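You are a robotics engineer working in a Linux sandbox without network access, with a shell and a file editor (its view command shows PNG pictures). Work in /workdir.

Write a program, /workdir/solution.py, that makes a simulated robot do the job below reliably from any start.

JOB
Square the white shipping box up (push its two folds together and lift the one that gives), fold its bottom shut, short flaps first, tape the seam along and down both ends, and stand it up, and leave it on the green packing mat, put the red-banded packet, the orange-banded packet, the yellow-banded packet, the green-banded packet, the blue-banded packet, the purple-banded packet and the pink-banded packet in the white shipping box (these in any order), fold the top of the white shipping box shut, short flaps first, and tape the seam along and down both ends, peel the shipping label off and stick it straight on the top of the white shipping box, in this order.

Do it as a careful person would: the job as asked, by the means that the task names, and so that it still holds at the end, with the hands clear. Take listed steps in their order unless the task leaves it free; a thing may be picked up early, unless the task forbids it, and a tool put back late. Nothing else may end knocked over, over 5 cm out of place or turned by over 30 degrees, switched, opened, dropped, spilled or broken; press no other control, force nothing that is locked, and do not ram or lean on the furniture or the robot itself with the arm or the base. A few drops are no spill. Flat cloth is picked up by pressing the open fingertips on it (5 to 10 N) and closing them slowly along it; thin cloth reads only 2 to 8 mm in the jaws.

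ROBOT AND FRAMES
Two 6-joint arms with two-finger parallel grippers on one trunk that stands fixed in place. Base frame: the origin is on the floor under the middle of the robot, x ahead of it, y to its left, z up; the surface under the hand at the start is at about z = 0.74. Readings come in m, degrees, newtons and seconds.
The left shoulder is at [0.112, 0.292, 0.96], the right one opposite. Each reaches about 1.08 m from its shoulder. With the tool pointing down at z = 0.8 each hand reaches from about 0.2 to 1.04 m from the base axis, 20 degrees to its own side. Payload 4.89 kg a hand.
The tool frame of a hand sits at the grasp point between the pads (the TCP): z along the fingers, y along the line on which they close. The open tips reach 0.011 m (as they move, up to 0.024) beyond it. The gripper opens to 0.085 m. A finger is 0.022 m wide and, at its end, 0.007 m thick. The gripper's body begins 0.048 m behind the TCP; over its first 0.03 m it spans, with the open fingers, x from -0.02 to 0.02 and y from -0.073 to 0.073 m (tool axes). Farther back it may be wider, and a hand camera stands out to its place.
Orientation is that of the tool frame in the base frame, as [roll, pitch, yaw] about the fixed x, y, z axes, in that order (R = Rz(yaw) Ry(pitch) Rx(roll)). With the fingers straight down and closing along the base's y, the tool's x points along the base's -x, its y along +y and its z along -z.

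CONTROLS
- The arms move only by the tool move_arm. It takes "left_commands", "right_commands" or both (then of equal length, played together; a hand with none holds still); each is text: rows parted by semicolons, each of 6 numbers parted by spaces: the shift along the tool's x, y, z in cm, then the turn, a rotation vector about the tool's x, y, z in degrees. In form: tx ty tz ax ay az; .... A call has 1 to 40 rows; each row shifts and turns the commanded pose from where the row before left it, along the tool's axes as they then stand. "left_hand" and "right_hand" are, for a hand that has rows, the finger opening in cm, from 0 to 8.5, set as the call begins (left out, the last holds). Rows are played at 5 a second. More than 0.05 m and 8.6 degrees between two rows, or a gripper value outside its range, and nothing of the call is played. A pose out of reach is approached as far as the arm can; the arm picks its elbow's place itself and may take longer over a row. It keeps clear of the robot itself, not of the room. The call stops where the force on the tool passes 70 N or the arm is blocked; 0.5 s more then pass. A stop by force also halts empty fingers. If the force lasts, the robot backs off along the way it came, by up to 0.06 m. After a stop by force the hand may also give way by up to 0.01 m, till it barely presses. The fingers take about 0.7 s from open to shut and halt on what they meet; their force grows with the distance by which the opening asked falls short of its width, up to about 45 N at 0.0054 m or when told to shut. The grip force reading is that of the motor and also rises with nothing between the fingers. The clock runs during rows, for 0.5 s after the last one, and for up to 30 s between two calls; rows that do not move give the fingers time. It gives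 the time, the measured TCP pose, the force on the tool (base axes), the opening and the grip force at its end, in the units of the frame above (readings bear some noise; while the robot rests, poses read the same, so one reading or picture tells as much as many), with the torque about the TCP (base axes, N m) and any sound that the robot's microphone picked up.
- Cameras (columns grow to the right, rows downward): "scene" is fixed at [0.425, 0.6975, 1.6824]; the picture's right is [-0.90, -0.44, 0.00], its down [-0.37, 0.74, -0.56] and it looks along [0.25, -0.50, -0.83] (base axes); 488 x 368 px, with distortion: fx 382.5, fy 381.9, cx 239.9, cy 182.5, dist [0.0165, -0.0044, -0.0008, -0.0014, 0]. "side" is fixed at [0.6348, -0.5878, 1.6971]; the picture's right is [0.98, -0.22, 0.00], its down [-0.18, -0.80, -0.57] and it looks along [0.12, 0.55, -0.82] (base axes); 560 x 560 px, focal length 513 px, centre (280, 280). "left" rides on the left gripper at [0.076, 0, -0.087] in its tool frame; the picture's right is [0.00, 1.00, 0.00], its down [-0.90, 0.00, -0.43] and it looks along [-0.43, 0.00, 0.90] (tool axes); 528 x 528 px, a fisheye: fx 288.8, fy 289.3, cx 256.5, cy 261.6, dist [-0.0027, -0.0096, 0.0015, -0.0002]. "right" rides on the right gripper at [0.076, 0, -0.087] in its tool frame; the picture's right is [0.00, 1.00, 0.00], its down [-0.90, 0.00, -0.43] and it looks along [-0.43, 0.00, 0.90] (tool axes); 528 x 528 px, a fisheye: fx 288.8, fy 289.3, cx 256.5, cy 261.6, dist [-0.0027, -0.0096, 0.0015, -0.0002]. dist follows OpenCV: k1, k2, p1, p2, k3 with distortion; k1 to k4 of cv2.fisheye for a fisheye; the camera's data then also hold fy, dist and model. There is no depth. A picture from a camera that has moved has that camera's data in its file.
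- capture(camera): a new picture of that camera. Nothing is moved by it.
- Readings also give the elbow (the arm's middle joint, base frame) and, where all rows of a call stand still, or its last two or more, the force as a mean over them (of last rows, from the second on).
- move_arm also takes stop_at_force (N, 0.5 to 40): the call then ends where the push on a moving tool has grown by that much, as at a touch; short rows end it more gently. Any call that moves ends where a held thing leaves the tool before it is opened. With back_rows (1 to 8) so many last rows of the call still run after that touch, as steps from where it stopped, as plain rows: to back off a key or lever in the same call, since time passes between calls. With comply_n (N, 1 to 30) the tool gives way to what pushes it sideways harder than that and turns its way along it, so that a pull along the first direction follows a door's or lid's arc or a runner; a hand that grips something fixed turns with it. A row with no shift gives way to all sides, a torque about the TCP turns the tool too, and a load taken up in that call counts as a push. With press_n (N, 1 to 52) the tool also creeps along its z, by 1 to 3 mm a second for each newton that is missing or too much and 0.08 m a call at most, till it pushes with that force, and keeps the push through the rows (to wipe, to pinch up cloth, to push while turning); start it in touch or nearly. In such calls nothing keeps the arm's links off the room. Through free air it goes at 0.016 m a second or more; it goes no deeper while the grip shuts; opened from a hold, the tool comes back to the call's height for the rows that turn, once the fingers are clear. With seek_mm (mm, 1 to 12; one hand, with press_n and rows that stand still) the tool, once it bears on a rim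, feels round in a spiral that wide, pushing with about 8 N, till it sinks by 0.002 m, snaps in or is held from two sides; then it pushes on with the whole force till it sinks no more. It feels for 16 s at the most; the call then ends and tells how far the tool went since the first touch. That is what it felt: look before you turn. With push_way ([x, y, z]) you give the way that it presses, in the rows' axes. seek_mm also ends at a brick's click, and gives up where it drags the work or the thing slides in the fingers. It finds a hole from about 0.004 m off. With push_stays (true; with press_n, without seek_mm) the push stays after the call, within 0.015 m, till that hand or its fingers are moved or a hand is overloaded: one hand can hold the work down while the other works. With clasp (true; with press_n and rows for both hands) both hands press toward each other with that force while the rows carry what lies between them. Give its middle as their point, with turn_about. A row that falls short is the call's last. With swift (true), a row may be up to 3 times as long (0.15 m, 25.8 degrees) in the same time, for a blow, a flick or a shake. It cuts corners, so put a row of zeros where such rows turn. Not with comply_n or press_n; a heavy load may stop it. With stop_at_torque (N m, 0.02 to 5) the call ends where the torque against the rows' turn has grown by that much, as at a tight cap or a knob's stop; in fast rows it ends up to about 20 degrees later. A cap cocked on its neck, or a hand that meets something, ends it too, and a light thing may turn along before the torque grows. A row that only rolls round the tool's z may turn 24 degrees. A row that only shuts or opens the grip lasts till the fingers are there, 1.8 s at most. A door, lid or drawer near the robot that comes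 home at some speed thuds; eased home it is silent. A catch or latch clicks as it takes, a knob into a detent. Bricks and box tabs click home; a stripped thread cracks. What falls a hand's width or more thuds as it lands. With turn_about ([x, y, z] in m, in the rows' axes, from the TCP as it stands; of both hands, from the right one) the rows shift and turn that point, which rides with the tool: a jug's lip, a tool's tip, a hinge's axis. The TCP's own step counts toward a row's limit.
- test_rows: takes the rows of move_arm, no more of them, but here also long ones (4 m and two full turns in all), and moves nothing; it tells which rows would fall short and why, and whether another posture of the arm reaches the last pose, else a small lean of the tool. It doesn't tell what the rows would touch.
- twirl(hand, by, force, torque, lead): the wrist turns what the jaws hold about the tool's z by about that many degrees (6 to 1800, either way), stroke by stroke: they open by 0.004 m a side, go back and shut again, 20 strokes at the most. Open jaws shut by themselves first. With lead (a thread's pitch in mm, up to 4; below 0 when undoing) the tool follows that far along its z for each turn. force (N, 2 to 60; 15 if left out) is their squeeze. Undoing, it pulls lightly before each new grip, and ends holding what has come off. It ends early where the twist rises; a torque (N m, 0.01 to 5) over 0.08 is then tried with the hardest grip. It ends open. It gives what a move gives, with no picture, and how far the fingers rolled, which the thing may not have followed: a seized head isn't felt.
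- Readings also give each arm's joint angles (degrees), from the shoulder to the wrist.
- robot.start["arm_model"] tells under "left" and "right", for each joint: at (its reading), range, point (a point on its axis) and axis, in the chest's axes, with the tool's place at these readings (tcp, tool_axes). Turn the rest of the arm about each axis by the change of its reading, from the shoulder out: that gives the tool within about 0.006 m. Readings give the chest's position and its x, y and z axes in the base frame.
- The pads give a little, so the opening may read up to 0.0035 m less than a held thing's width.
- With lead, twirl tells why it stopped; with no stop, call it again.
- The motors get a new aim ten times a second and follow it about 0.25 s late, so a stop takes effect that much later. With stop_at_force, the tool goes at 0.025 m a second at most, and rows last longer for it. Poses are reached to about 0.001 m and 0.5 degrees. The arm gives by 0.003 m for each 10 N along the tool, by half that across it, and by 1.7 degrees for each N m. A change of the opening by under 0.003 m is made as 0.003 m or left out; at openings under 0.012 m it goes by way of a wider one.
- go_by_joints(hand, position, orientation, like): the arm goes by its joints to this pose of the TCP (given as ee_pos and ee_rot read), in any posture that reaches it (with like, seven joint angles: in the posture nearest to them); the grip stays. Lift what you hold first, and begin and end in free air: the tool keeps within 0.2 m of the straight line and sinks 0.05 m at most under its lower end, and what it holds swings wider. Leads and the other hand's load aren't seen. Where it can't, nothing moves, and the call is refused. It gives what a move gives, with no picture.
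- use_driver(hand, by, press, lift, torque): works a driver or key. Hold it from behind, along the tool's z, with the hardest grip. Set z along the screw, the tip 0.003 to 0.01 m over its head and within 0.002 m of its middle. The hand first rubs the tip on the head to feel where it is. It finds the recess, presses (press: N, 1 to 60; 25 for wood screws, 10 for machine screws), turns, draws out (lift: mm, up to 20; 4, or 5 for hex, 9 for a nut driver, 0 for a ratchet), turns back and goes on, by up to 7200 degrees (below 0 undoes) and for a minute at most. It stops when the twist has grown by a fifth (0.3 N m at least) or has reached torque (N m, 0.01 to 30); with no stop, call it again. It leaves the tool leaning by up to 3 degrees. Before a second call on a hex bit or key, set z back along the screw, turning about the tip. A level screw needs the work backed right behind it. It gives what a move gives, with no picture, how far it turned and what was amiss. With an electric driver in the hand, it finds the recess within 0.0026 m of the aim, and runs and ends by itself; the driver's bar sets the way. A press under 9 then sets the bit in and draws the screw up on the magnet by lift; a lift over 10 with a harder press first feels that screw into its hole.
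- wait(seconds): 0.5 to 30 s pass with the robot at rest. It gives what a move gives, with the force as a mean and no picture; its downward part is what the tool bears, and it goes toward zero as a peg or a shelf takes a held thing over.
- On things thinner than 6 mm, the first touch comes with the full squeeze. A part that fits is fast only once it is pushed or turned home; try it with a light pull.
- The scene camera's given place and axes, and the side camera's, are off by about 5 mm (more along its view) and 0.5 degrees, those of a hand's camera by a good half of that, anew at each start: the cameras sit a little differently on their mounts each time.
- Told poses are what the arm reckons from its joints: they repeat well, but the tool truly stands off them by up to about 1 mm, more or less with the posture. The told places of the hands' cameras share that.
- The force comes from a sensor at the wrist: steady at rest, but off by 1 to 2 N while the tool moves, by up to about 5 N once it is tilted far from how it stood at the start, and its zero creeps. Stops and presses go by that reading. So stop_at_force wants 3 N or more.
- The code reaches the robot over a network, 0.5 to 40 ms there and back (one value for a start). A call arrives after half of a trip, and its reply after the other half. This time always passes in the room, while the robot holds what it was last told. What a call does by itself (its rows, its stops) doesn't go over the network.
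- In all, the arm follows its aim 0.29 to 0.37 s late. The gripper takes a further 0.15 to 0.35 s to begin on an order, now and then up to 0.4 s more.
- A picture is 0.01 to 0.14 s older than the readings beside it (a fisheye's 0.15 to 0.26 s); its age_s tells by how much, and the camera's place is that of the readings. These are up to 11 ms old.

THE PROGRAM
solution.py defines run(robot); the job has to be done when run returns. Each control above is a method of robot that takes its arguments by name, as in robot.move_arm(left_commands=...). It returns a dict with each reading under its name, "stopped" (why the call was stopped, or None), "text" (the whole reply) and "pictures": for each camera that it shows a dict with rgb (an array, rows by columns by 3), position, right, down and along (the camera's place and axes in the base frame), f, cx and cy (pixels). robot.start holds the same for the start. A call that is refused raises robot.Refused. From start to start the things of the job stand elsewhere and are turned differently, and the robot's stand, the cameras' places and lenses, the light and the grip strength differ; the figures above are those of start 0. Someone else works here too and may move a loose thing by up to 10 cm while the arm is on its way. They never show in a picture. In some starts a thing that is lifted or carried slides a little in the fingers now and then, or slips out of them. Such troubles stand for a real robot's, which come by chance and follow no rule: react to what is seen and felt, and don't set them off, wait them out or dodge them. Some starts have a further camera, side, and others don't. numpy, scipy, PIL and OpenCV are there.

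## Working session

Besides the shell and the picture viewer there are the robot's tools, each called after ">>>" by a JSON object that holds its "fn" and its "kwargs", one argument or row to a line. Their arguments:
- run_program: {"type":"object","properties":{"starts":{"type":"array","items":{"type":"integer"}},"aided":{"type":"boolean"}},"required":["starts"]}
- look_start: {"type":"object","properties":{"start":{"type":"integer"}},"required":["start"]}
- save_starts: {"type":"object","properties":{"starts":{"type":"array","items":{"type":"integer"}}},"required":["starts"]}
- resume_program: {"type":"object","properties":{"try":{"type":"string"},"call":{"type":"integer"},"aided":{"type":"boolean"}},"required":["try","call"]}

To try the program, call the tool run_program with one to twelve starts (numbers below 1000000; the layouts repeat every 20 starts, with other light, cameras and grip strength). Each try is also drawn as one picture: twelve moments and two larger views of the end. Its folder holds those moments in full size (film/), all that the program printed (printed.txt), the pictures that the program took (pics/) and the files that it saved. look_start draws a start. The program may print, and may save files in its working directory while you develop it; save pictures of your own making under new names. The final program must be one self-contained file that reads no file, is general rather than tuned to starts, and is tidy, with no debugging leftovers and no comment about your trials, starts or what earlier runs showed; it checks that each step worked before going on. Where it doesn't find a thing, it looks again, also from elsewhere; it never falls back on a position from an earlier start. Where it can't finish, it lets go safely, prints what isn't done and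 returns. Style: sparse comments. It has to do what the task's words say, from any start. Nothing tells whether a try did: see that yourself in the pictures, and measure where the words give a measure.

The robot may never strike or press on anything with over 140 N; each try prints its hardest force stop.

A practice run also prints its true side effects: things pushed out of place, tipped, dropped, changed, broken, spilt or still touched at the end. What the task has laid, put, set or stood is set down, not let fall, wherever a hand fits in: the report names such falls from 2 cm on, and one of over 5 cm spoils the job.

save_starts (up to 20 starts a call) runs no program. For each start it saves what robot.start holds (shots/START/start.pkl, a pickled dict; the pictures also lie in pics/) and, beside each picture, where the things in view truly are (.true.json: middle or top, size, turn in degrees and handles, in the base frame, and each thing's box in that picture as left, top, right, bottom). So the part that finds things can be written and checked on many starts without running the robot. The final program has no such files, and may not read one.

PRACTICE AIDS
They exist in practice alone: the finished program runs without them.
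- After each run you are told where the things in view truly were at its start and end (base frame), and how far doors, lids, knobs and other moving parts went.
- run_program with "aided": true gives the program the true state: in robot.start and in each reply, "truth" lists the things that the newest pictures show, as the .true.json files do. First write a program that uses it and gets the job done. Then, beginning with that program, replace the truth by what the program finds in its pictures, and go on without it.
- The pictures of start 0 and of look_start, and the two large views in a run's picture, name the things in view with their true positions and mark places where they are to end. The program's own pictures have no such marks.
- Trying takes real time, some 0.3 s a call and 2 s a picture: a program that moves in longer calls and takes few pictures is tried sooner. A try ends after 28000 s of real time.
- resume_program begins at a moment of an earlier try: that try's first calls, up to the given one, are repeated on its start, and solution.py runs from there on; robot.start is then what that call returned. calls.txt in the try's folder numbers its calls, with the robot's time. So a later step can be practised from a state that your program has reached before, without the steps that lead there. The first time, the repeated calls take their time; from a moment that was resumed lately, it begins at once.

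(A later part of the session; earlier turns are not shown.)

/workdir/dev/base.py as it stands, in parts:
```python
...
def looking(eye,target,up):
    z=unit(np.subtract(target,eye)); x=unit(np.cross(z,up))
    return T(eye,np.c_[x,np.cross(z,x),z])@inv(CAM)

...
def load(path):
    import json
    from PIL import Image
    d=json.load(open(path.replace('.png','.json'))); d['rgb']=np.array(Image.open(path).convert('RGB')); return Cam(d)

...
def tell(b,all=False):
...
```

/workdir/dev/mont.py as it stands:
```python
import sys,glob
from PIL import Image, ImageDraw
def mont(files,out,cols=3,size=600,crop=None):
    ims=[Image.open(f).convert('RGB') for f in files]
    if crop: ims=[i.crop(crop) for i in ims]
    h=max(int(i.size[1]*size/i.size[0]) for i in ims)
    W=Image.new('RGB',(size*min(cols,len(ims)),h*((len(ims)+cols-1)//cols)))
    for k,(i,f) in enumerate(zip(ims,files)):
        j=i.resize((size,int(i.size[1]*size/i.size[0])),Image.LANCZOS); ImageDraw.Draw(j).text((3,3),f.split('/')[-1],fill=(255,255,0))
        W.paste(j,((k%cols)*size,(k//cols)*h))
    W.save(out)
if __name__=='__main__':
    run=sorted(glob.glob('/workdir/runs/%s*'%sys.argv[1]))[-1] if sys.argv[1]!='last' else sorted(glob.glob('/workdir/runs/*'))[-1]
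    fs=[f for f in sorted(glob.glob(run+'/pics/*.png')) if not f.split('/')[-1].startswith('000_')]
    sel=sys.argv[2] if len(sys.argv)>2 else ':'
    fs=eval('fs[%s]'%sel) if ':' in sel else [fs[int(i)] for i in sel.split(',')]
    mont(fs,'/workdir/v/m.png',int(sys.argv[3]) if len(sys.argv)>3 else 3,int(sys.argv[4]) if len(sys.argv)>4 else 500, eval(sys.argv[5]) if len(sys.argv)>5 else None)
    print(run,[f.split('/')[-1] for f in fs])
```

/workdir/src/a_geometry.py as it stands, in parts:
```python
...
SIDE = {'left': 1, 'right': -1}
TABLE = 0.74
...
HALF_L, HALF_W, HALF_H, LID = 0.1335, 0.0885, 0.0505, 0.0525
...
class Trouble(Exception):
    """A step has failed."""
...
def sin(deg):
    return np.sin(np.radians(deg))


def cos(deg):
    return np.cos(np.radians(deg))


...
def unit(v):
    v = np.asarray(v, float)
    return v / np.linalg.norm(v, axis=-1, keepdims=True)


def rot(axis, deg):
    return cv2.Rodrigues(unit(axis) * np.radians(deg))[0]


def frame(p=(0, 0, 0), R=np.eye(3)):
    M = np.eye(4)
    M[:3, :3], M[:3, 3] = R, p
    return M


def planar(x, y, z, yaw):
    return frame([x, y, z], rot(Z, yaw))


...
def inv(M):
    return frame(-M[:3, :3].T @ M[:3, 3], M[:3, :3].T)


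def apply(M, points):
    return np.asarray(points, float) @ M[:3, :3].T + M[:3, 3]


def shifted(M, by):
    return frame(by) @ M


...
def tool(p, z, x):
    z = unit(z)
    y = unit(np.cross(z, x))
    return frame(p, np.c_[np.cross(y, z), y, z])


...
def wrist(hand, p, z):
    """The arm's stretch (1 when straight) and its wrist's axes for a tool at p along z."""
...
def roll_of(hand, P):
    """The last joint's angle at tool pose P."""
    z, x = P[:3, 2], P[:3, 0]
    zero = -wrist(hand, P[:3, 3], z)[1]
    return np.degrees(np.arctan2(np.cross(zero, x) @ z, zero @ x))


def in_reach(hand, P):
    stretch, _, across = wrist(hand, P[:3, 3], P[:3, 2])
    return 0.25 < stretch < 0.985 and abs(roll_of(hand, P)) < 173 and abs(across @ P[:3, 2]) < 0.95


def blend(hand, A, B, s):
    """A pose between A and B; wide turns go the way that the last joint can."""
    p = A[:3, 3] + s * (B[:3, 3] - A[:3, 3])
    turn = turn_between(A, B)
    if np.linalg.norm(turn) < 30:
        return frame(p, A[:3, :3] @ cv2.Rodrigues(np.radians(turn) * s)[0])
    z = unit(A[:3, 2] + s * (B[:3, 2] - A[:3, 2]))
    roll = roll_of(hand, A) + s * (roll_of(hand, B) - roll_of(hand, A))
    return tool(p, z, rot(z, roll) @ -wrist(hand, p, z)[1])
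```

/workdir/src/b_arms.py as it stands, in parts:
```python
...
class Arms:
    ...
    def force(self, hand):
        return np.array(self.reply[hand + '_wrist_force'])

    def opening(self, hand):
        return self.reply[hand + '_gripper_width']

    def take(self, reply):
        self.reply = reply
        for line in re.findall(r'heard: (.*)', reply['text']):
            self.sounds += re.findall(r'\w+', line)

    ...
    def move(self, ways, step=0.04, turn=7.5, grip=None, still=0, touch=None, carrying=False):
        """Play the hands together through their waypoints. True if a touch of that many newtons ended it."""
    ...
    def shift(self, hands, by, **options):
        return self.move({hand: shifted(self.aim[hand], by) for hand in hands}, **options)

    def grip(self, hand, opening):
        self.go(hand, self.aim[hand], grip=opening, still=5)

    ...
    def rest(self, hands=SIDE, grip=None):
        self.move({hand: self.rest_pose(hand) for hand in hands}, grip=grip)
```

>>> {"fn": "run_program", "kwargs": {
  "starts": [1,7,8,10],
  "aided": true
}}

```text
start 1: the program ran to its end; ended at 141 s after 44 calls; force stops 0; side effects: none; picture: runs/028_start1/film.png
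truly, at the start (base frame, m): white shipping box middle [0.629, 0.098, 0.742], turned -75.0 degrees; green packing mat top [0.698, 0.05, 0.74], turned 90.0 degrees; red-banded packet middle [0.637, 0.345, 0.75], turned -121.0 degrees; white shipping box inside top [0.586, 0.086, 0.828], turned -75.0 degrees; orange-banded packet middle [0.543, 0.415, 0.75], turned -85.0 degrees; yellow-banded packet middle [0.906, 0.51, 0.75], turned 75.0 degrees; green-banded packet middle [0.774, 0.362, 0.75], turned -143.0 degrees; blue-banded packet middle [0.577, 0.577, 0.75], turned -75.0 degrees; purple-banded packet middle [0.679, 0.48, 0.75], turned -113.0 degrees; pink-banded packet middle [0.771, 0.507, 0.75], turned -96.0 degrees; shipping label middle [0.692, -0.428, 0.815], turned -106.0 degrees; white shipping box back bottom flap middle [0.583, -0.091, 0.752], turned to 0.0 degrees (shut 90.0, open 0.0); white shipping box back wall middle [0.674, -0.066, 0.752], turned to 178.0 degrees (shut 90.0, open 0.0); white shipping box front bottom flap middle [0.539, 0.073, 0.742], turned to 0.0 degrees (shut 90.0, open 0.0); white shipping box left bottom flap middle [0.53, 0.118, 0.749], turned to 0.0 degrees (shut 90.0, open 0.0); white shipping box left wall middle [0.617, 0.142, 0.749], turned to 2.0 degrees (shut 90.0, open 0.0)
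truly, at the end (base frame, m): white shipping box middle [0.579, -0.053, 0.876], turned -43.0 degrees; green packing mat top [0.698, 0.05, 0.74], turned 90.0 degrees; red-banded packet middle [0.637, 0.346, 0.75], turned -121.0 degrees; white shipping box inside top [0.639, 0.011, 0.921], turned -43.0 degrees; orange-banded packet middle [0.543, 0.415, 0.75], turned -85.0 degrees; yellow-banded packet middle [0.906, 0.51, 0.75], turned 75.0 degrees; green-banded packet middle [0.774, 0.362, 0.75], turned -143.0 degrees; blue-banded packet middle [0.577, 0.577, 0.75], turned -75.0 degrees; purple-banded packet middle [0.679, 0.48, 0.75], turned -113.0 degrees; pink-banded packet middle [0.771, 0.507, 0.75], turned -96.0 degrees; shipping label middle [0.692, -0.428, 0.815], turned -106.0 degrees; white shipping box left wall middle [0.543, 0.1, 0.876], turned to 89.4 degrees (shut 90.0, open 0.0); label feeder middle [0.714, -0.435, 0.777], turned -106.0 degrees; white shipping box left bottom flap middle [0.574, 0.07, 0.925], turned to 87.8 degrees (shut 90.0, open 0.0); white shipping box front bottom flap middle [0.602, -0.028, 0.954], turned to 50.8 degrees (shut 90.0, open 0.0); white shipping box back bottom flap middle [0.676, 0.049, 0.955], turned to 50.2 degrees (shut 90.0, open 0.0)
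truly, parts that move: white shipping box back bottom flap turns from 90 (shut) to 0 (open) degrees: 0 at the start, 0 to 86.1 on the way, 50.2 at the end; white shipping box back wall turns from 90 (shut) to 0 (open) degrees: 178 at the start, 47.2 to 178 on the way, 90.6 at the end; white shipping box front bottom flap turns from 90 (shut) to 0 (open) degrees: 0 at the start, 0 to 87.1 on the way, 50.8 at the end; white shipping box left bottom flap turns from 90 (shut) to 0 (open) degrees: 0 at the start, 0 to 141.6 on the way, 87.8 at the end; white shipping box left wall turns from 90 (shut) to 0 (open) degrees: 2 at the start, 2 to 90 on the way, 89.4 at the end; white shipping box left top flap turns from 90 (shut) to 0 (open) degrees: 0 at the start, 0 to 0 on the way, 0 at the end; white shipping box back top flap turns from 90 (shut) to 0 (open) degrees: 0 at the start, 0 to 0 on the way, 0 at the end; white shipping box front top flap turns from 90 (shut) to 0 (open) degrees: 0 at the start, 0 to 0 on the way, 0 at the end
mat 0.698 0.05 flat [0.651  0.0159] 14.999999999999998
dragged [ 0.004  -0.0029] 2.0
square t=55 BWk=92 LW=88 box [0.639, 0.141, 0.742] -88.0 box inside [0.594, 0.14, 0.828] -88.0
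tumble t=73 LW=90 box [0.541, 0.01, 0.876] -90.0 box inside [0.628, 0.01, 0.921] -90.0
True
short t=99 BWk=91 LBF=86 LW=89 box [0.541, 0.014, 0.876] -90.0 box inside [0.628, 0.014, 0.921] -90.0
swing t=114 LBF=86 LW=90 box [0.577, -0.052, 0.876] -45.0 box inside [0.638, 0.009, 0.921] -45.0
True
long t=136 BBFk=50 BWk=91 FBF=51 LBF=88 LW=89 box [0.579, -0.053, 0.876] -43.0 box inside [0.639, 0.011, 0.921] -43.0

start 7: the program crashed; ended at 117 s after 36 calls; force stops 0; side effects: none; picture: runs/028_start7/film.png
truly, at the start (base frame, m): white shipping box middle [0.84, 0.135, 0.742], turned -90.0 degrees; green packing mat top [0.848, 0.05, 0.74], turned 90.0 degrees; red-banded packet middle [0.726, 0.326, 0.75], turned 92.0 degrees; white shipping box inside top [0.795, 0.135, 0.828], turned -90.0 degrees; orange-banded packet middle [1.066, 0.378, 0.75], turned -76.0 degrees; yellow-banded packet middle [0.88, 0.377, 0.75], turned 124.0 degrees; green-banded packet middle [0.976, 0.345, 0.75], turned -93.0 degrees; blue-banded packet middle [0.729, 0.519, 0.75], turned 65.0 degrees; purple-banded packet middle [0.794, 0.337, 0.75], turned 83.0 degrees; pink-banded packet middle [0.867, 0.498, 0.75], turned -163.0 degrees; shipping label middle [0.898, -0.415, 0.815], turned -90.0 degrees; white shipping box back bottom flap middle [0.746, -0.035, 0.752], turned to 0.0 degrees (shut 90.0, open 0.0); white shipping box right bottom flap middle [0.75, -0.08, 0.745], turned to -0.0 degrees (shut 90.0, open 0.0); white shipping box left bottom flap middle [0.75, 0.18, 0.749], turned to 0.0 degrees (shut 90.0, open 0.0); white shipping box back wall middle [0.84, -0.035, 0.752], turned to 178.0 degrees (shut 90.0, open 0.0); white shipping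 box right wall middle [0.84, -0.08, 0.745], turned to 2.0 degrees (shut 90.0, open 0.0)
truly, at the end (base frame, m): white shipping box middle [0.726, -0.052, 0.876], turned -45.0 degrees; green packing mat top [0.848, 0.05, 0.74], turned 90.0 degrees; red-banded packet middle [0.726, 0.34, 0.75], turned 90.0 degrees; white shipping box inside top [0.788, 0.009, 0.921], turned -45.0 degrees; orange-banded packet middle [1.066, 0.378, 0.75], turned -76.0 degrees; yellow-banded packet middle [0.88, 0.377, 0.75], turned 124.0 degrees; green-banded packet middle [0.976, 0.345, 0.75], turned -93.0 degrees; blue-banded packet middle [0.729, 0.519, 0.75], turned 65.0 degrees; purple-banded packet middle [0.793, 0.348, 0.75], turned 83.0 degrees; pink-banded packet middle [0.867, 0.498, 0.75], turned -163.0 degrees; shipping label middle [0.898, -0.415, 0.815], turned -90.0 degrees; white shipping box right bottom flap middle [0.851, -0.054, 0.925], turned to 88.0 degrees (shut 90.0, open 0.0); white shipping box right wall middle [0.881, -0.084, 0.876], turned to 89.8 degrees (shut 90.0, open 0.0); white shipping box left bottom flap middle [0.726, 0.072, 0.926], turned to 86.3 degrees (shut 90.0, open 0.0); white shipping box left wall middle [0.695, 0.103, 0.876], turned to 89.8 degrees (shut 90.0, open 0.0); white shipping box front bottom flap middle [0.726, -0.052, 0.97], turned to 0.0 degrees (shut 90.0, open 0.0)
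truly, parts that move: white shipping box back bottom flap turns from 90 (shut) to 0 (open) degrees: 0 at the start, 0 to 0 on the way, 0 at the end; white shipping box right bottom flap turns from 90 (shut) to 0 (open) degrees: -0 at the start, -0 to 145 on the way, 88 at the end; white shipping box left bottom flap turns from 90 (shut) to 0 (open) degrees: 0 at the start, 0 to 142.2 on the way, 86.3 at the end; white shipping box back wall turns from 90 (shut) to 0 (open) degrees: 178 at the start, 47 to 178 on the way, 91.5 at the end; white shipping box right wall turns from 90 (shut) to 0 (open) degrees: 2 at the start, 2 to 133 on the way, 89.8 at the end; white shipping box left wall turns from 90 (shut) to 0 (open) degrees: 2 at the start, 2 to 89.9 on the way, 89.8 at the end; white shipping box left top flap turns from 90 (shut) to 0 (open) degrees: 0 at the start, 0 to 0 on the way, 0 at the end; white shipping box right top flap turns from 90 (shut) to 0 (open) degrees: -0 at the start, -0 to -0 on the way, -0 at the end
mat 0.848 0.05 flat [0.84 0.05] 0.0
dragged [0.003 0.   ] 0.0
square t=57 BWk=92 LW=88 RW=88 box [0.791, 0.145, 0.742] -89.0 box inside [0.746, 0.144, 0.828] -89.0
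tumble t=75 LW=88 RW=88 box [0.693, 0.013, 0.876] -89.0 box inside [0.78, 0.015, 0.921] -89.0
True
short t=102 LBF=86 LW=89 RBF=88 RW=89 box [0.694, 0.018, 0.876] -90.0 box inside [0.78, 0.018, 0.921] -90.0
Traceback (most recent call last):
  File "solution.py", line 18, in run
    carry(arms,up,box); tell(arms,'swing')
    ~~~~~^^^^^^^^^^^^^
  File "/workdir/src/e_box.py", line 78, in carry
    arms.move({hand: shifted(arms.aim[hand], SIDE[hand] * 0.02 * goal[:3, 1] + 0.17 * Z) for hand in SIDE})
    ~~~~~~~~~^^^^^^^^^^^^^^^^^^^^^^^^^^^^^^^^^^^^^^^^^^^^^^^^^^^^^^^^^^^^^^^^^^^^^^^^^^^^^^^^^^^^^^^^^^^^^^
  File "/workdir/src/b_arms.py", line 77, in move
    raise Trouble('a pose is out of reach')
job.Trouble: a pose is out of reach

start 8: the program ran to its end; ended at 139 s after 42 calls; force stops 0; side effects: none; picture: runs/028_start8/film.png
truly, at the start (base frame, m): white shipping box middle [0.675, -0.026, 0.742], turned -88.0 degrees; green packing mat top [0.698, -0.1, 0.74], turned 90.0 degrees; red-banded packet middle [0.592, 0.195, 0.75], turned -87.0 degrees; white shipping box inside top [0.63, -0.027, 0.828], turned -88.0 degrees; orange-banded packet middle [0.712, 0.182, 0.75], turned 105.0 degrees; yellow-banded packet middle [0.827, 0.169, 0.75], turned 32.0 degrees; green-banded packet middle [0.904, 0.288, 0.75], turned 121.0 degrees; blue-banded packet middle [0.601, 0.379, 0.75], turned -35.0 degrees; purple-banded packet middle [0.784, 0.335, 0.75], turned 53.0 degrees; pink-banded packet middle [0.523, 0.208, 0.75], turned -91.0 degrees; shipping label middle [0.629, -0.594, 0.815], turned -89.0 degrees; white shipping box back bottom flap middle [0.587, -0.199, 0.752], turned to 0.0 degrees (shut 90.0, open 0.0);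 white shipping box back wall middle [0.681, -0.196, 0.752], turned to 178.0 degrees (shut 90.0, open 0.0); white shipping box front bottom flap middle [0.581, -0.029, 0.742], turned to 0.0 degrees (shut 90.0, open 0.0); white shipping box left bottom flap middle [0.584, 0.016, 0.749], turned to 0.0 degrees (shut 90.0, open 0.0); white shipping box left wall middle [0.673, 0.019, 0.749], turned to 2.0 degrees (shut 90.0, open 0.0)
truly, at the end (base frame, m): white shipping box middle [0.581, -0.119, 0.876], turned -43.0 degrees; green packing mat top [0.698, -0.1, 0.74], turned 90.0 degrees; red-banded packet middle [0.592, 0.195, 0.75], turned -87.0 degrees; white shipping box inside top [0.64, -0.056, 0.921], turned -43.0 degrees; orange-banded packet middle [0.714, 0.193, 0.75], turned 106.0 degrees; yellow-banded packet middle [0.827, 0.169, 0.75], turned 32.0 degrees; green-banded packet middle [0.904, 0.288, 0.75], turned 121.0 degrees; blue-banded packet middle [0.601, 0.379, 0.75], turned -35.0 degrees; purple-banded packet middle [0.784, 0.335, 0.75], turned 53.0 degrees; pink-banded packet middle [0.523, 0.208, 0.75], turned -91.0 degrees; shipping label middle [0.629, -0.594, 0.815], turned -89.0 degrees; white shipping box front bottom flap middle [0.603, -0.095, 0.955], turned to 49.5 degrees (shut 90.0, open 0.0); label feeder middle [0.652, -0.593, 0.777], turned -89.0 degrees; white shipping box right bottom flap middle [0.706, -0.117, 0.925], turned to 88.1 degrees (shut 90.0, open 0.0); blue tape gun middle [0.72, -0.412, 0.769], turned 4.0 degrees; white shipping box right wall middle [0.737, -0.147, 0.876], turned to 88.9 degrees (shut 90.0, open 0.0)
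truly, parts that move: white shipping box back bottom flap turns from 90 (shut) to 0 (open) degrees: 0 at the start, 0 to 86.2 on the way, 50.2 at the end; white shipping box back wall turns from 90 (shut) to 0 (open) degrees: 178 at the start, 48.1 to 178 on the way, 91.1 at the end; white shipping box front bottom flap turns from 90 (shut) to 0 (open) degrees: 0 at the start, 0 to 85.1 on the way, 49.5 at the end; white shipping box left bottom flap turns from 90 (shut) to 0 (open) degrees: 0 at the start, 0 to 142.8 on the way, 88.1 at the end; white shipping box left wall turns from 90 (shut) to 0 (open) degrees: 2 at the start, 2 to 131.8 on the way, 88.9 at the end; white shipping box left top flap turns from 90 (shut) to 0 (open) degrees: 0 at the start, 0 to 0.2 on the way, 0.2 at the end; white shipping box back top flap turns from 90 (shut) to 0 (open) degrees: 0 at the start, 0 to 0 on the way, 0 at the end; white shipping box front top flap turns from 90 (shut) to 0 (open) degrees: 0 at the start, 0 to 0.7 on the way, 0.7 at the end
mat 0.698 -0.1 flat [ 0.678  -0.1109] 2.0
dragged [ 0.003 -0.001] 0.0
square t=52 BWk=94 LW=86 box [0.643, -0.004, 0.742] -90.0 box inside [0.598, -0.004, 0.828] -90.0
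tumble t=70 LW=90 box [0.543, -0.059, 0.876] -90.0 box inside [0.629, -0.059, 0.921] -90.0
True
short t=97 BWk=91 LBF=87 LW=89 box [0.542, -0.056, 0.876] -90.0 box inside [0.629, -0.056, 0.921] -90.0
swing t=112 LBF=87 LW=89 box [0.576, -0.121, 0.876] -45.0 box inside [0.638, -0.06, 0.921] -45.0
True
long t=134 BBFk=50 BWk=91 FBF=50 LBF=88 LW=89 box [0.581, -0.119, 0.876] -43.0 box inside [0.64, -0.056, 0.921] -43.0

start 10: the program ran to its end; ended at 147 s after 46 calls; force stops 0; side effects: none; picture: runs/028_start10/film.png
truly, at the start (base frame, m): white shipping box middle [0.619, 0.08, 0.742], turned -70.0 degrees; green packing mat top [0.698, 0.0, 0.74], turned 90.0 degrees; red-banded packet middle [0.638, 0.314, 0.75], turned 2.0 degrees; white shipping box inside top [0.577, 0.065, 0.828], turned -70.0 degrees; orange-banded packet middle [0.939, 0.328, 0.75], turned 51.0 degrees; yellow-banded packet middle [0.753, 0.286, 0.75], turned -86.0 degrees; green-banded packet middle [0.844, 0.259, 0.75], turned -79.0 degrees; blue-banded packet middle [0.589, 0.41, 0.75], turned -60.0 degrees; purple-banded packet middle [0.709, 0.407, 0.75], turned -71.0 degrees; pink-banded packet middle [0.833, 0.377, 0.75], turned -90.0 degrees; shipping label middle [0.728, -0.491, 0.815], turned -82.0 degrees; white shipping box back bottom flap middle [0.589, -0.111, 0.752], turned to 0.0 degrees (shut 90.0, open 0.0); white shipping box front bottom flap middle [0.531, 0.048, 0.742], turned to 0.0 degrees (shut 90.0, open 0.0); white shipping box back wall middle [0.677, -0.079, 0.752], turned to 178.0 degrees (shut 90.0, open 0.0); white shipping box right bottom flap middle [0.608, -0.152, 0.745], turned to -0.0 degrees (shut 90.0, open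 0.0); white shipping box left bottom flap middle [0.519, 0.092, 0.749], turned to 0.0 degrees (shut 90.0, open 0.0)
truly, at the end (base frame, m): white shipping box middle [0.579, -0.064, 0.876], turned -42.0 degrees; green packing mat top [0.698, 0.0, 0.74], turned 90.0 degrees; red-banded packet middle [0.638, 0.314, 0.75], turned 2.0 degrees; white shipping box inside top [0.637, 0.001, 0.921], turned -42.0 degrees; orange-banded packet middle [0.939, 0.328, 0.75], turned 51.0 degrees; yellow-banded packet middle [0.753, 0.291, 0.75], turned -86.0 degrees; green-banded packet middle [0.844, 0.259, 0.75], turned -79.0 degrees; blue-banded packet middle [0.589, 0.41, 0.75], turned -60.0 degrees; purple-banded packet middle [0.709, 0.407, 0.75], turned -71.0 degrees; pink-banded packet middle [0.833, 0.377, 0.75], turned -90.0 degrees; shipping label middle [0.728, -0.491, 0.815], turned -82.0 degrees; white shipping box left wall middle [0.54, 0.088, 0.876], turned to 88.7 degrees (shut 90.0, open 0.0); white shipping box left bottom flap middle [0.572, 0.058, 0.924], turned to 88.4 degrees (shut 90.0, open 0.0); white shipping box front bottom flap middle [0.601, -0.039, 0.955], turned to 50.4 degrees (shut 90.0, open 0.0); label feeder middle [0.751, -0.488, 0.777], turned -82.0 degrees
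truly, parts that move: white shipping box back bottom flap turns from 90 (shut) to 0 (open) degrees: 0 at the start, 0 to 86.7 on the way, 50.6 at the end; white shipping box front bottom flap turns from 90 (shut) to 0 (open) degrees: 0 at the start, 0 to 86.4 on the way, 50.4 at the end; white shipping box back wall turns from 90 (shut) to 0 (open) degrees: 178 at the start, 47.8 to 178 on the way, 91.3 at the end; white shipping box right bottom flap turns from 90 (shut) to 0 (open) degrees: -0 at the start, -0 to 144.4 on the way, 88.4 at the end; white shipping box left bottom flap turns from 90 (shut) to 0 (open) degrees: 0 at the start, 0 to 143.4 on the way, 88.4 at the end; white shipping box left wall turns from 90 (shut) to 0 (open) degrees: 2 at the start, 2 to 90.1 on the way, 88.7 at the end; white shipping box right wall turns from 90 (shut) to 0 (open) degrees: 2 at the start, 2 to 132.2 on the way, 89.9 at the end; white shipping box left top flap turns from 90 (shut) to 0 (open) degrees: 0 at the start, 0 to 0 on the way, 0 at the end
mat 0.698 0.0 flat [0.6481 0.0001] 20.0
dragged [0.005  0.0001] 2.0
square t=59 BWk=93 LW=87 RW=87 box [0.641, 0.098, 0.742] -88.0 box inside [0.596, 0.097, 0.828] -88.0
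tumble t=77 LW=90 RW=90 box [0.543, 0.001, 0.876] -90.0 box inside [0.63, 0.002, 0.921] -90.0
True
short t=104 LBF=87 LW=89 RBF=88 RW=89 box [0.543, 0.004, 0.876] -90.0 box inside [0.63, 0.004, 0.921] -90.0
swing t=119 LBF=87 LW=90 RBF=88 RW=90 box [0.576, -0.062, 0.876] -45.0 box inside [0.637, -0.001, 0.921] -45.0
True
long t=142 BBFk=51 BWk=91 FBF=50 LBF=88 RBF=88 box [0.579, -0.064, 0.876] -42.0 box inside [0.637, 0.001, 0.921] -42.0
```

```bash
cd /workdir
python3 - <<'E'
import json,glob,numpy as np
for s in range(20):
    T={}
    for f in glob.glob(f'/workdir/shots/{s}/pics/*.true.json'):
        for t in json.load(open(f))['things']: T[t['name']]=t
    m=T['green packing mat']['top']
    P=np.array([t['centre'][:2]+[t['yaw']] for n,t in T.items() if 'packet' in n])
    r=np.hypot(P[:,0]-.06,P[:,1]-.42)
    ext=.047*abs(np.sin(np.radians(P[:,2])))+.0215*abs(np.cos(np.radians(P[:,2])))
    L=T.get('shipping label')
    print(s,m[:2],len(P),'rmax',np.sort(r)[-2:].round(2),'x rel',(P[:,0].min()-m[0]).round(2),(P[:,0].max()-m[0]).round(2),'y rel',(P[:,1].min()-m[1]).round(3),(P[:,1].max()-m[1]).round(2),'edge',(P[:,1]-ext-m[1]).min().round(3),'label',L and (L['centre'][:2],L['yaw']))
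E
cat > src/g_packets.py <<'E'
# ---------------------------------------------------------------- packets

PACKET = np.array([0.094, 0.043, 0.02])
PACKET_GRASP = tool([0, 0, 0.028], -Z, X)
FLOOR = 0.007 - LID
# Places in the box (across, along, layer): flat, and out of the way of the short flaps when these are bent in.
SLOTS = [(x, y, 0) for x in (0.053, -0.053, 0) for y in (0.051, -0.051)] + [(0, 0, 1)]
OVER_FLAPS = TABLE + 0.26


def packet_grasp(packet, box):
    """Of the two grasps across the packet, one in reach whose camera stays off the box."""
    options = [packet @ planar(0, 0, 0, turn) @ PACKET_GRASP for turn in (0, 180)]
    options = [P for P in options if in_reach('left', P) and in_reach('left', shifted(P, 0.1 * Z))]

    def merit(P):
        camera = apply(inv(box) @ P, [0.076, 0, 0])
        return min(camera[1], HALF_L + 0.06) * 5000 - abs(roll_of('left', P))

    return max(options, key=merit, default=None)


def raised(hand, P, height):
    return within_reach(hand, shifted(P, (height - P[2, 3]) * Z))


def pick_packet(arms, grasp):
    arms.go('left', shifted(grasp, 0.035 * Z), grip=0.061)
    if arms.go('left', grasp, step=0.005, touch=10):
        arms.shift(['left'], 0.06 * Z)
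        raise Trouble('the fingers landed on a packet')
    arms.grip('left', 0.034)
    if not 0.038 < arms.opening('left') < 0.048:
        arms.grip('left', 0.061)
        arms.shift(['left'], 0.06 * Z)
        raise Trouble('the fingers missed a packet')
    arms.go('left', [shifted(grasp, 0.05 * Z), raised('left', grasp, OVER_FLAPS)], step=0.03, carrying=True)


def stow_packet(arms, box, slot):
    x, y, layer = slot
    lying = planar(x, y, FLOOR + layer * PACKET[2], -90 if y >= 0 else 90)
    edge = frame(lying[:3, 3] - np.sign(x) * PACKET[1] / 2 * X)
    rolled = edge @ frame(R=rot(Y, -25 * np.sign(x))) @ inv(edge)
    down = box @ rolled @ lying @ PACKET_GRASP
    level = box @ shifted(lying, [-x, -0.2 * y, 0.05]) @ PACKET_GRASP
    above = raised('left', level, OVER_FLAPS)
    arms.go('left', [above, level, shifted(down, 0.024 * Z)], step=0.025, still=2, carrying=True)
    arms.go('left', shifted(down, 0.001 * Z), step=0.002, touch=5, carrying=True)
    trace('short by', arms.aim['left'][2, 3] - down[2, 3], arms.force('left'))
    arms.grip('left', 0.051)
    arms.go('left', [arms.aim['left'] @ frame(-0.025 * Z), level, above], step=0.025)


E
python3 - <<'E'
p='/workdir/src/a_geometry.py'
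s=open(p).read()
s=s.replace('''def blend(hand''','''def within_reach(hand, P):
    """P, drawn toward the shoulder as far as the arm's length requires."""
    inward = unit([0.06 - P[0, 3], 0.42 * SIDE[hand] - P[1, 3], 0])
    while wrist(hand, P[:3, 3], P[:3, 2])[0] > 0.975:
        P = shifted(P, 0.005 * inward)
    return P


def blend(hand''')
open(p,'w').write(s)
p='/workdir/src/e_box.py'
s=open(p).read()
s=s.replace("""    arms.move({hand: shifted(arms.aim[hand], SIDE[hand] * 0.02 * goal[:3, 1] + 0.17 * Z) for hand in SIDE})
""","""    arms.move({hand: within_reach(hand, shifted(arms.aim[hand], SIDE[hand] * 0.02 * goal[:3, 1] + 0.17 * Z))
               for hand in SIDE})
""")
open(p,'w').write(s)
E
cat > solution.py <<'E'
import sys; sys.path.insert(0,'/workdir/dev')
from job import *
def run(robot):
    arms=Arms(robot); arms.rest(); arms.take(robot.capture(camera='side'))
    box=true_box(arms,TABLE+LID)
    P={n:planar(*t['centre'][:2],TABLE,t['yaw']) for n,t in things(arms).items() if 'packet' in n}
    print(len(P))
    for (n,p),slot in zip(sorted(P.items(),key=lambda e:e[1][0,3]),SLOTS):
        g=packet_grasp(p,box)
        arms.go('left',raised('left',g,OVER_FLAPS),grip=0.061)
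        pick_packet(arms,g); stow_packet(arms,box,slot)
        arms.take(robot.capture(camera='left')); t=things(arms).get(n)
        print(n,slot,t and (apply(inv(box),t['centre']).round(3),t['yaw'],t['tilt'])); tell(arms)
    for n,t in things(arms).items():
        if 'packet' in n: print(n,apply(inv(box),t['centre']).round(3),t['yaw'],t['tilt'])
E
```

```text
0 [0.748, 0.05] 7 rmax [0.79 0.86] x rel -0.14 0.17 y rel 0.278 0.52 edge 0.247 label ([0.798, -0.415], -90.0)
1 [0.698, 0.05] 7 rmax [0.72 0.85] x rel -0.15 0.21 y rel 0.295 0.53 edge 0.244 label ([0.692, -0.428], -106.0)
2 [0.748, -0.05] 7 rmax [0.88 0.89] x rel -0.12 0.19 y rel 0.298 0.5 edge 0.249 label ([0.813, -0.52], -120.0)
3 [0.698, 0.0] 7 rmax [0.85 0.89] x rel -0.11 0.24 y rel 0.288 0.51 edge 0.237 label ([0.855, -0.45], -89.0)
4 [0.798, 0.0] 7 rmax [0.86 0.95] x rel -0.07 0.21 y rel 0.295 0.48 edge 0.247 label ([0.848, -0.465], -90.0)
5 [0.698, 0.0] 7 rmax [0.8  0.87] x rel -0.12 0.22 y rel 0.247 0.54 edge 0.196 label ([0.698, -0.454], -97.0)
6 [0.798, -0.05] 7 rmax [0.89 0.91] x rel -0.14 0.17 y rel 0.291 0.51 edge 0.264 label ([0.864, -0.536], -119.0)
7 [0.848, 0.05] 7 rmax [0.92 1.01] x rel -0.12 0.22 y rel 0.276 0.47 edge 0.228 label ([0.898, -0.415], -90.0)
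8 [0.698, -0.1] 7 rmax [0.81 0.85] x rel -0.17 0.21 y rel 0.269 0.48 edge 0.226 label ([0.629, -0.594], -89.0)
9 [0.698, 0.05] 7 rmax [0.78 0.79] x rel -0.12 0.14 y rel 0.295 0.49 edge 0.247 label ([0.748, -0.415], -90.0)
10 [0.698, 0.0] 7 rmax [0.8  0.88] x rel -0.11 0.24 y rel 0.259 0.41 edge 0.209 label ([0.728, -0.491], -82.0)
11 [0.748, 0.0] 7 rmax [0.83 0.88] x rel -0.14 0.19 y rel 0.297 0.5 edge 0.246 label ([0.83, -0.463], -119.0)
12 [0.748, 0.05] 7 rmax [0.83 0.89] x rel -0.14 0.2 y rel 0.299 0.52 edge 0.255 label ([0.798, -0.415], -90.0)
13 [0.748, -0.05] 7 rmax [0.88 0.89] x rel -0.16 0.19 y rel 0.275 0.44 edge 0.246 label ([0.798, -0.515], -90.0)
14 [0.798, 0.0] 7 rmax [0.92 0.95] x rel -0.13 0.21 y rel 0.3 0.43 edge 0.252 label ([0.97, -0.459], -97.0)
15 [0.748, 0.0] 7 rmax [0.92 0.93] x rel -0.13 0.24 y rel 0.275 0.45 edge 0.228 label ([0.78, -0.482], -69.0)
16 [0.798, 0.05] 7 rmax [0.91 0.94] x rel -0.15 0.2 y rel 0.279 0.46 edge 0.23 label ([0.848, -0.415], -90.0)
17 [0.748, -0.1] 7 rmax [0.89 0.89] x rel -0.09 0.19 y rel 0.294 0.46 edge 0.247 label ([0.821, -0.577], -126.0)
18 [0.698, 0.1] 7 rmax [0.77 0.82] x rel -0.11 0.18 y rel 0.26 0.53 edge 0.217 label ([0.669, -0.412], -119.0)
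19 [0.798, -0.05] 7 rmax [0.95 0.97] x rel -0.11 0.22 y rel 0.265 0.48 edge 0.215 label ([0.838, -0.566], -89.0)
```

>>> {"fn": "resume_program", "kwargs": {
  "try": "027_start0",
  "call": 138,
  "aided": true
}}

```text
start 0: the program crashed; ended at 409 s after 12 calls; force stops 0; side effects: none; picture: runs/029_start0/film.png
truly, at the start (base frame, m): white shipping box middle [0.74, 0.135, 0.742], turned -90.0 degrees; green packing mat top [0.748, 0.05, 0.74], turned 90.0 degrees; red-banded packet middle [0.609, 0.363, 0.75], turned -157.0 degrees; white shipping box inside top [0.695, 0.135, 0.828], turned -90.0 degrees; orange-banded packet middle [0.72, 0.345, 0.75], turned -92.0 degrees; yellow-banded packet middle [0.846, 0.328, 0.75], turned 8.0 degrees; green-banded packet middle [0.919, 0.456, 0.75], turned 60.0 degrees; blue-banded packet middle [0.605, 0.477, 0.75], turned -121.0 degrees; purple-banded packet middle [0.745, 0.571, 0.75], turned -177.0 degrees; pink-banded packet middle [0.802, 0.459, 0.75], turned -40.0 degrees; shipping label middle [0.798, -0.415, 0.815], turned -90.0 degrees; white shipping box back bottom flap middle [0.646, -0.035, 0.752], turned to 0.0 degrees (shut 90.0, open 0.0); white shipping box right bottom flap middle [0.65, -0.08, 0.745], turned to -0.0 degrees (shut 90.0, open 0.0); white shipping box front bottom flap middle [0.646, 0.135, 0.742], turned to 0.0 degrees (shut 90.0, open 0.0); white shipping box back wall middle [0.74, -0.035, 0.752], turned to 178.0 degrees (shut 90.0, open 0.0); white shipping box right wall middle [0.74, -0.08, 0.745], turned to 2.0 degrees (shut 90.0, open 0.0)
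truly, at the end (base frame, m): white shipping box middle [0.776, 0.01, 0.792], turned -91.0 degrees; green packing mat top [0.748, 0.05, 0.74], turned 90.0 degrees; red-banded packet middle [0.609, 0.363, 0.75], turned -157.0 degrees; white shipping box inside top [0.689, 0.011, 0.748], turned -91.0 degrees; orange-banded packet middle [0.717, 0.325, 0.75], turned -93.0 degrees; yellow-banded packet middle [0.846, 0.328, 0.75], turned 8.0 degrees; green-banded packet middle [0.919, 0.456, 0.75], turned 60.0 degrees; blue-banded packet middle [0.738, 0.062, 0.758], turned -91.0 degrees; purple-banded packet middle [0.745, 0.571, 0.75], turned -177.0 degrees; pink-banded packet middle [0.802, 0.459, 0.75], turned -40.0 degrees; shipping label middle [0.798, -0.415, 0.815], turned -90.0 degrees; white shipping box left top flap middle [0.69, 0.142, 0.882], turned to 0.0 degrees (shut 90.0, open 0.0); white shipping box front top flap middle [0.775, 0.01, 0.886], turned to 0.8 degrees (shut 90.0, open 0.0); white shipping box back top flap middle [0.603, 0.01, 0.886], turned to 1.2 degrees (shut 90.0, open 0.0); white shipping box right top flap middle [0.688, -0.122, 0.882], turned to -0.0 degrees (shut 90.0, open 0.0); white shipping box left wall middle [0.69, 0.142, 0.792], turned to 89.1 degrees (shut 90.0, open 0.0)
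truly, parts that move: white shipping box back bottom flap turns from 90 (shut) to 0 (open) degrees: 0 at the start, 0 to 90.3 on the way, 90.2 at the end; white shipping box right bottom flap turns from 90 (shut) to 0 (open) degrees: -0 at the start, -0 to 90.2 on the way, 90 at the end; white shipping box front bottom flap turns from 90 (shut) to 0 (open) degrees: 0 at the start, 0 to 90.3 on the way, 90.2 at the end; white shipping box back wall turns from 90 (shut) to 0 (open) degrees: 178 at the start, 90.9 to 178 on the way, 90.9 at the end; white shipping box right wall turns from 90 (shut) to 0 (open) degrees: 2 at the start, 2 to 89.1 on the way, 89.1 at the end; white shipping box left wall turns from 90 (shut) to 0 (open) degrees: 89 at the start, 89 to 89.1 on the way, 89.1 at the end; white shipping box left bottom flap turns from 90 (shut) to 0 (open) degrees: 93 at the start, 90 to 93 on the way, 90 at the end; white shipping box left top flap turns from 90 (shut) to 0 (open) degrees: 0 at the start, 0 to 0 on the way, 0 at the end
7
short by 0.001 [0.7 0.1 0. ]
blue-banded packet (0.053, 0.051, 0) (array([ 0.048,  0.052, -0.034]), -91.0, 0)
Traceback (most recent call last):
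  File "solution.py", line 13, in run
    print(n,slot,t and (apply(inv(box),t['centre']).round(3),t['yaw'],t['tilt'])); tell(arms)
                                                                                   ~~~~^^^^^^
  File "/workdir/dev/job.py", line 12, in tell
    print('%s t=%.0f'%(tag,arms.reply['clock']),o)
                           ~~~~~~~~~~^^^^^^^^^
KeyError: 'clock'
```

```bash
cd /workdir && python3 - <<'E'
p='/workdir/dev/job.py'
s=open(p).read()
s=s.replace("def snap(arms,c='side'): arms.robot.capture(camera=c)","""def snap(arms,c='side'):
    r=arms.robot.capture(camera=c); arms.reply=dict(arms.reply,truth=r.get('truth',[])); return r""")
open(p,'w').write(s)
p='/workdir/solution.py'
s=open(p).read()
s=s.replace("arms.take(robot.capture(camera='side'))","snap(arms)").replace("arms.take(robot.capture(camera='left'))","snap(arms,'left')")
open(p,'w').write(s)
E
sed -i 's/for x in (0.053, -0.053, 0)/for x in (0.056, -0.056, 0)/' src/g_packets.py; cat solution.py | head -5
```

```text
import sys; sys.path.insert(0,'/workdir/dev')
from job import *
def run(robot):
    arms=Arms(robot); arms.rest(); snap(arms)
    box=true_box(arms,TABLE+LID)
```

>>> {"fn": "resume_program", "kwargs": {
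  "try": "027_start0",
  "call": 138,
  "aided": true
}}

```text
start 0: the program ran to its end; ended at 575 s after 72 calls; force stops 0; side effects: red-banded packet was let fall 3 cm into its place; picture: runs/030_start0/film.png
truly, at the start (base frame, m): white shipping box middle [0.74, 0.135, 0.742], turned -90.0 degrees; green packing mat top [0.748, 0.05, 0.74], turned 90.0 degrees; red-banded packet middle [0.609, 0.363, 0.75], turned -157.0 degrees; white shipping box inside top [0.695, 0.135, 0.828], turned -90.0 degrees; orange-banded packet middle [0.72, 0.345, 0.75], turned -92.0 degrees; yellow-banded packet middle [0.846, 0.328, 0.75], turned 8.0 degrees; green-banded packet middle [0.919, 0.456, 0.75], turned 60.0 degrees; blue-banded packet middle [0.605, 0.477, 0.75], turned -121.0 degrees; purple-banded packet middle [0.745, 0.571, 0.75], turned -177.0 degrees; pink-banded packet middle [0.802, 0.459, 0.75], turned -40.0 degrees; shipping label middle [0.798, -0.415, 0.815], turned -90.0 degrees; white shipping box back bottom flap middle [0.646, -0.035, 0.752], turned to 0.0 degrees (shut 90.0, open 0.0); white shipping box right bottom flap middle [0.65, -0.08, 0.745], turned to -0.0 degrees (shut 90.0, open 0.0); white shipping box front bottom flap middle [0.646, 0.135, 0.742], turned to 0.0 degrees (shut 90.0, open 0.0); white shipping box back wall middle [0.74, -0.035, 0.752], turned to 178.0 degrees (shut 90.0, open 0.0); white shipping box right wall middle [0.74, -0.08, 0.745], turned to 2.0 degrees (shut 90.0, open 0.0)
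truly, at the end (base frame, m): white shipping box middle [0.776, 0.012, 0.792], turned -90.0 degrees; green packing mat top [0.748, 0.05, 0.74], turned 90.0 degrees; red-banded packet middle [0.749, -0.039, 0.757], turned 90.0 degrees; white shipping box inside top [0.689, 0.012, 0.748], turned -90.0 degrees; orange-banded packet middle [0.634, 0.063, 0.757], turned -91.0 degrees; yellow-banded packet middle [0.687, -0.04, 0.757], turned -91.0 degrees; green-banded packet middle [0.69, 0.01, 0.778], turned 89.0 degrees; blue-banded packet middle [0.743, 0.063, 0.757], turned -91.0 degrees; purple-banded packet middle [0.635, -0.04, 0.757], turned 89.0 degrees; pink-banded packet middle [0.691, 0.06, 0.757], turned 89.0 degrees; shipping label middle [0.798, -0.415, 0.815], turned -90.0 degrees; white shipping box back top flap middle [0.602, 0.009, 0.886], turned to -1.1 degrees (shut 90.0, open 0.0); white shipping box front top flap middle [0.776, 0.012, 0.886], turned to -0.2 degrees (shut 90.0, open 0.0); white shipping box right top flap middle [0.69, -0.121, 0.882], turned to -0.0 degrees (shut 90.0, open 0.0); white shipping box left top flap middle [0.689, 0.143, 0.882], turned to -0.7 degrees (shut 90.0, open 0.0); white shipping box back wall middle [0.603, 0.009, 0.792], turned to 90.9 degrees (shut 90.0, open 0.0)
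truly, parts that move: white shipping box back bottom flap turns from 90 (shut) to 0 (open) degrees: 0 at the start, 0 to 90.2 on the way, 90.2 at the end; white shipping box right bottom flap turns from 90 (shut) to 0 (open) degrees: -0 at the start, -0 to 90 on the way, 89.9 at the end; white shipping box front bottom flap turns from 90 (shut) to 0 (open) degrees: 0 at the start, 0 to 90.2 on the way, 90.2 at the end; white shipping box back wall turns from 90 (shut) to 0 (open) degrees: 178 at the start, 90.9 to 178 on the way, 90.9 at the end; white shipping box right wall turns from 90 (shut) to 0 (open) degrees: 2 at the start, 2 to 89.1 on the way, 89.1 at the end; white shipping box left top flap turns from 90 (shut) to 0 (open) degrees: 0 at the start, -0.7 to 0 on the way, -0.7 at the end; white shipping box left wall turns from 90 (shut) to 0 (open) degrees: 89.1 at the start, 89.1 to 89.1 on the way, 89.1 at the end; white shipping box left bottom flap turns from 90 (shut) to 0 (open) degrees: 90 at the start, 89.9 to 90 on the way, 89.9 at the end
7
short by 0.001 [0.7 0.1 0.1]
blue-banded packet (0.056, 0.051, 0) (array([ 0.051,  0.051, -0.034]), -91.0, 0)
 t=408 BTFk=1 FTF=1 LW=89 box [0.776, 0.01, 0.792] -91.0 box inside [0.689, 0.011, 0.748] -91.0
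short by 0.0276 [-1.6  0.  -1.9]
red-banded packet (0.056, -0.051, 0) (array([ 0.061, -0.049, -0.034]), 90.0, 0)
 t=435 BTFk=-1 LTF=-1 RW=89 box [0.776, 0.012, 0.792] -90.0 box inside [0.689, 0.012, 0.748] -90.0
short by 0.001 [-0.2 -0.6  2.3]
orange-banded packet (-0.056, 0.051, 0) (array([-0.053,  0.051, -0.034]), -91.0, 0)
 t=464 BTFk=-1 LTF=-1 LW=89 box [0.776, 0.012, 0.792] -90.0 box inside [0.689, 0.012, 0.748] -90.0
short by 0.0002 [-0.1 -0.7  0.5]
purple-banded packet (-0.056, -0.051, 0) (array([-0.052, -0.052, -0.034]), 89.0, 0)
 t=493 BTFk=-1 LTF=-1 RW=89 box [0.776, 0.012, 0.792] -90.0 box inside [0.689, 0.012, 0.748] -90.0
short by 0.001 [1.6 0.1 4.9]
pink-banded packet (0, 0.051, 0) (array([ 0.001,  0.049, -0.035]), 89.0, 0)
 t=520 BTFk=-1 LTF=-1 LW=89 box [0.776, 0.012, 0.792] -90.0 box inside [0.689, 0.012, 0.748] -90.0
short by 0.001 [ 0.4  0.  -0.1]
yellow-banded packet (0, -0.051, 0) (array([-0.001, -0.051, -0.034]), -91.0, 0)
 t=546 BTFk=-1 LTF=-1 RW=89 box [0.776, 0.012, 0.792] -90.0 box inside [0.689, 0.012, 0.748] -90.0
short by 0.001 [ 0.2 -0.5  1. ]
green-banded packet (0, 0, 1) (array([ 0.001, -0.001, -0.014]), 89.0, 0)
 t=575 BTFk=-1 BWk=91 LTF=-1 box [0.776, 0.012, 0.792] -90.0 box inside [0.689, 0.012, 0.748] -90.0
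red-banded packet [ 0.061 -0.049 -0.035] 90.0 0
orange-banded packet [-0.056  0.051 -0.035] -91.0 0
yellow-banded packet [-0.001 -0.051 -0.035] -91.0 0
green-banded packet [ 0.001 -0.001 -0.014] 89.0 0
blue-banded packet [ 0.053  0.053 -0.035] -91.0 0
purple-banded packet [-0.053 -0.052 -0.035] 89.0 0
pink-banded packet [ 0.001  0.049 -0.035] 89.0 0
```

```bash
cd /workdir && grep -n "" runs/030_start0/calls.txt | sed -n 140,165p | cut -c1-100; cat > solution.py <<'E'
import sys; sys.path.insert(0,'/workdir/dev')
from job import *
def run(robot):
    arms=Arms(robot)
    snap(arms,'side'); snap(arms,'scene')
    eye=np.array([0.70,-0.30,0.98]); 
    from base import looking
    arms.go('right',looking(eye,[0.69,0,0.92],Z)); snap(arms,'right')
    print(arms.reply['left_ee_pos'],arms.reply['left_ee_rot'],arms.force('left'))
E
```

```text
140:140 381.9 s capture
141:141 384.2 s move_arm
142:142 386.0 s move_arm
143:143 388.1 s move_arm
144:144 390.6 s move_arm
145:145 393.1 s move_arm
146:146 400.0 s move_arm
147:147 403.1 s move_arm
148:148 405.4 s move_arm
149:149 408.5 s move_arm
150:150 408.5 s capture
151:151 411.5 s move_arm
152:152 413.2 s move_arm
153:153 415.3 s move_arm
154:154 417.8 s move_arm
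155:155 420.3 s move_arm
156:156 427.0 s move_arm
157:157 429.9 s move_arm
158:158 432.1 s move_arm
159:159 435.2 s move_arm
160:160 435.2 s capture
161:161 440.7 s move_arm
162:162 442.4 s move_arm
163:163 444.5 s move_arm
164:164 447.0 s move_arm
165:165 449.5 s move_arm
```

>>> {"fn": "resume_program", "kwargs": {
  "try": "030_start0",
  "call": 156,
  "aided": true
}}

```text
start 0: the program ran to its end; ended at 434 s after 4 calls; force stops 0; side effects: parcel back top is still touched; pc packet0 is still touched; picture: runs/031_start0/film.png
truly, at the start (base frame, m): white shipping box middle [0.74, 0.135, 0.742], turned -90.0 degrees; green packing mat top [0.748, 0.05, 0.74], turned 90.0 degrees; red-banded packet middle [0.609, 0.363, 0.75], turned -157.0 degrees; white shipping box inside top [0.695, 0.135, 0.828], turned -90.0 degrees; orange-banded packet middle [0.72, 0.345, 0.75], turned -92.0 degrees; yellow-banded packet middle [0.846, 0.328, 0.75], turned 8.0 degrees; green-banded packet middle [0.919, 0.456, 0.75], turned 60.0 degrees; blue-banded packet middle [0.605, 0.477, 0.75], turned -121.0 degrees; purple-banded packet middle [0.745, 0.571, 0.75], turned -177.0 degrees; pink-banded packet middle [0.802, 0.459, 0.75], turned -40.0 degrees; shipping label middle [0.798, -0.415, 0.815], turned -90.0 degrees; white shipping box back bottom flap middle [0.646, -0.035, 0.752], turned to 0.0 degrees (shut 90.0, open 0.0); white shipping box right bottom flap middle [0.65, -0.08, 0.745], turned to -0.0 degrees (shut 90.0, open 0.0); white shipping box front bottom flap middle [0.646, 0.135, 0.742], turned to 0.0 degrees (shut 90.0, open 0.0); white shipping box back wall middle [0.74, -0.035, 0.752], turned to 178.0 degrees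 (shut 90.0, open 0.0); white shipping box right wall middle [0.74, -0.08, 0.745], turned to 2.0 degrees (shut 90.0, open 0.0)
truly, at the end (base frame, m): white shipping box middle [0.776, 0.01, 0.792], turned -91.0 degrees; red-banded packet middle [0.74, -0.038, 0.793], turned 89.0 degrees; orange-banded packet middle [0.717, 0.325, 0.75], turned -93.0 degrees; yellow-banded packet middle [0.846, 0.328, 0.75], turned 8.0 degrees; green-banded packet middle [0.919, 0.456, 0.75], turned 60.0 degrees; blue-banded packet middle [0.741, 0.061, 0.758], turned -91.0 degrees; purple-banded packet middle [0.745, 0.571, 0.75], turned -177.0 degrees; pink-banded packet middle [0.802, 0.459, 0.75], turned -40.0 degrees; shipping label middle [0.798, -0.415, 0.815], turned -90.0 degrees; white shipping box front bottom flap middle [0.733, 0.01, 0.742], turned to 90.2 degrees (shut 90.0, open 0.0); white shipping box right bottom flap middle [0.687, -0.079, 0.746], turned to 89.9 degrees (shut 90.0, open 0.0); white shipping box right top flap middle [0.688, -0.122, 0.882], turned to -0.0 degrees (shut 90.0, open 0.0); white shipping box right wall middle [0.687, -0.122, 0.792], turned to 89.1 degrees (shut 90.0, open 0.0); white shipping box front top flap middle [0.775, 0.01, 0.886], turned to 0.8 degrees (shut 90.0, open 0.0); white shipping box back bottom flap middle [0.645, 0.009, 0.742], turned to 90.2 degrees (shut 90.0, open 0.0); white shipping box back wall middle [0.602, 0.009, 0.792], turned to 90.9 degrees (shut 90.0, open 0.0)
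truly, parts that move: white shipping box back bottom flap turns from 90 (shut) to 0 (open) degrees: 0 at the start, 0 to 90.2 on the way, 90.2 at the end; white shipping box right bottom flap turns from 90 (shut) to 0 (open) degrees: -0 at the start, -0 to 90 on the way, 89.9 at the end; white shipping box front bottom flap turns from 90 (shut) to 0 (open) degrees: 0 at the start, 0 to 90.2 on the way, 90.2 at the end; white shipping box back wall turns from 90 (shut) to 0 (open) degrees: 178 at the start, 90.9 to 178 on the way, 90.9 at the end; white shipping box right wall turns from 90 (shut) to 0 (open) degrees: 2 at the start, 2 to 89.1 on the way, 89.1 at the end; white shipping box left top flap turns from 90 (shut) to 0 (open) degrees: 0 at the start, 0 to 0 on the way, 0 at the end; white shipping box left wall turns from 90 (shut) to 0 (open) degrees: 89.1 at the start, 89.1 to 89.1 on the way, 89.1 at the end; white shipping box left bottom flap turns from 90 (shut) to 0 (open) degrees: 90 at the start, 90 to 90 on the way, 90 at the end
[0.7318, -0.0387, 0.8091] [154.6, -0.1, 89.0] [ 0.6  0.2 -0.1]
```

```bash
cd /workdir && python3 dev/mont.py last -3: 3 600
```

```text
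/workdir/runs/031_start0 ['198_side.png', '199_scene.png', '201_right.png']
```

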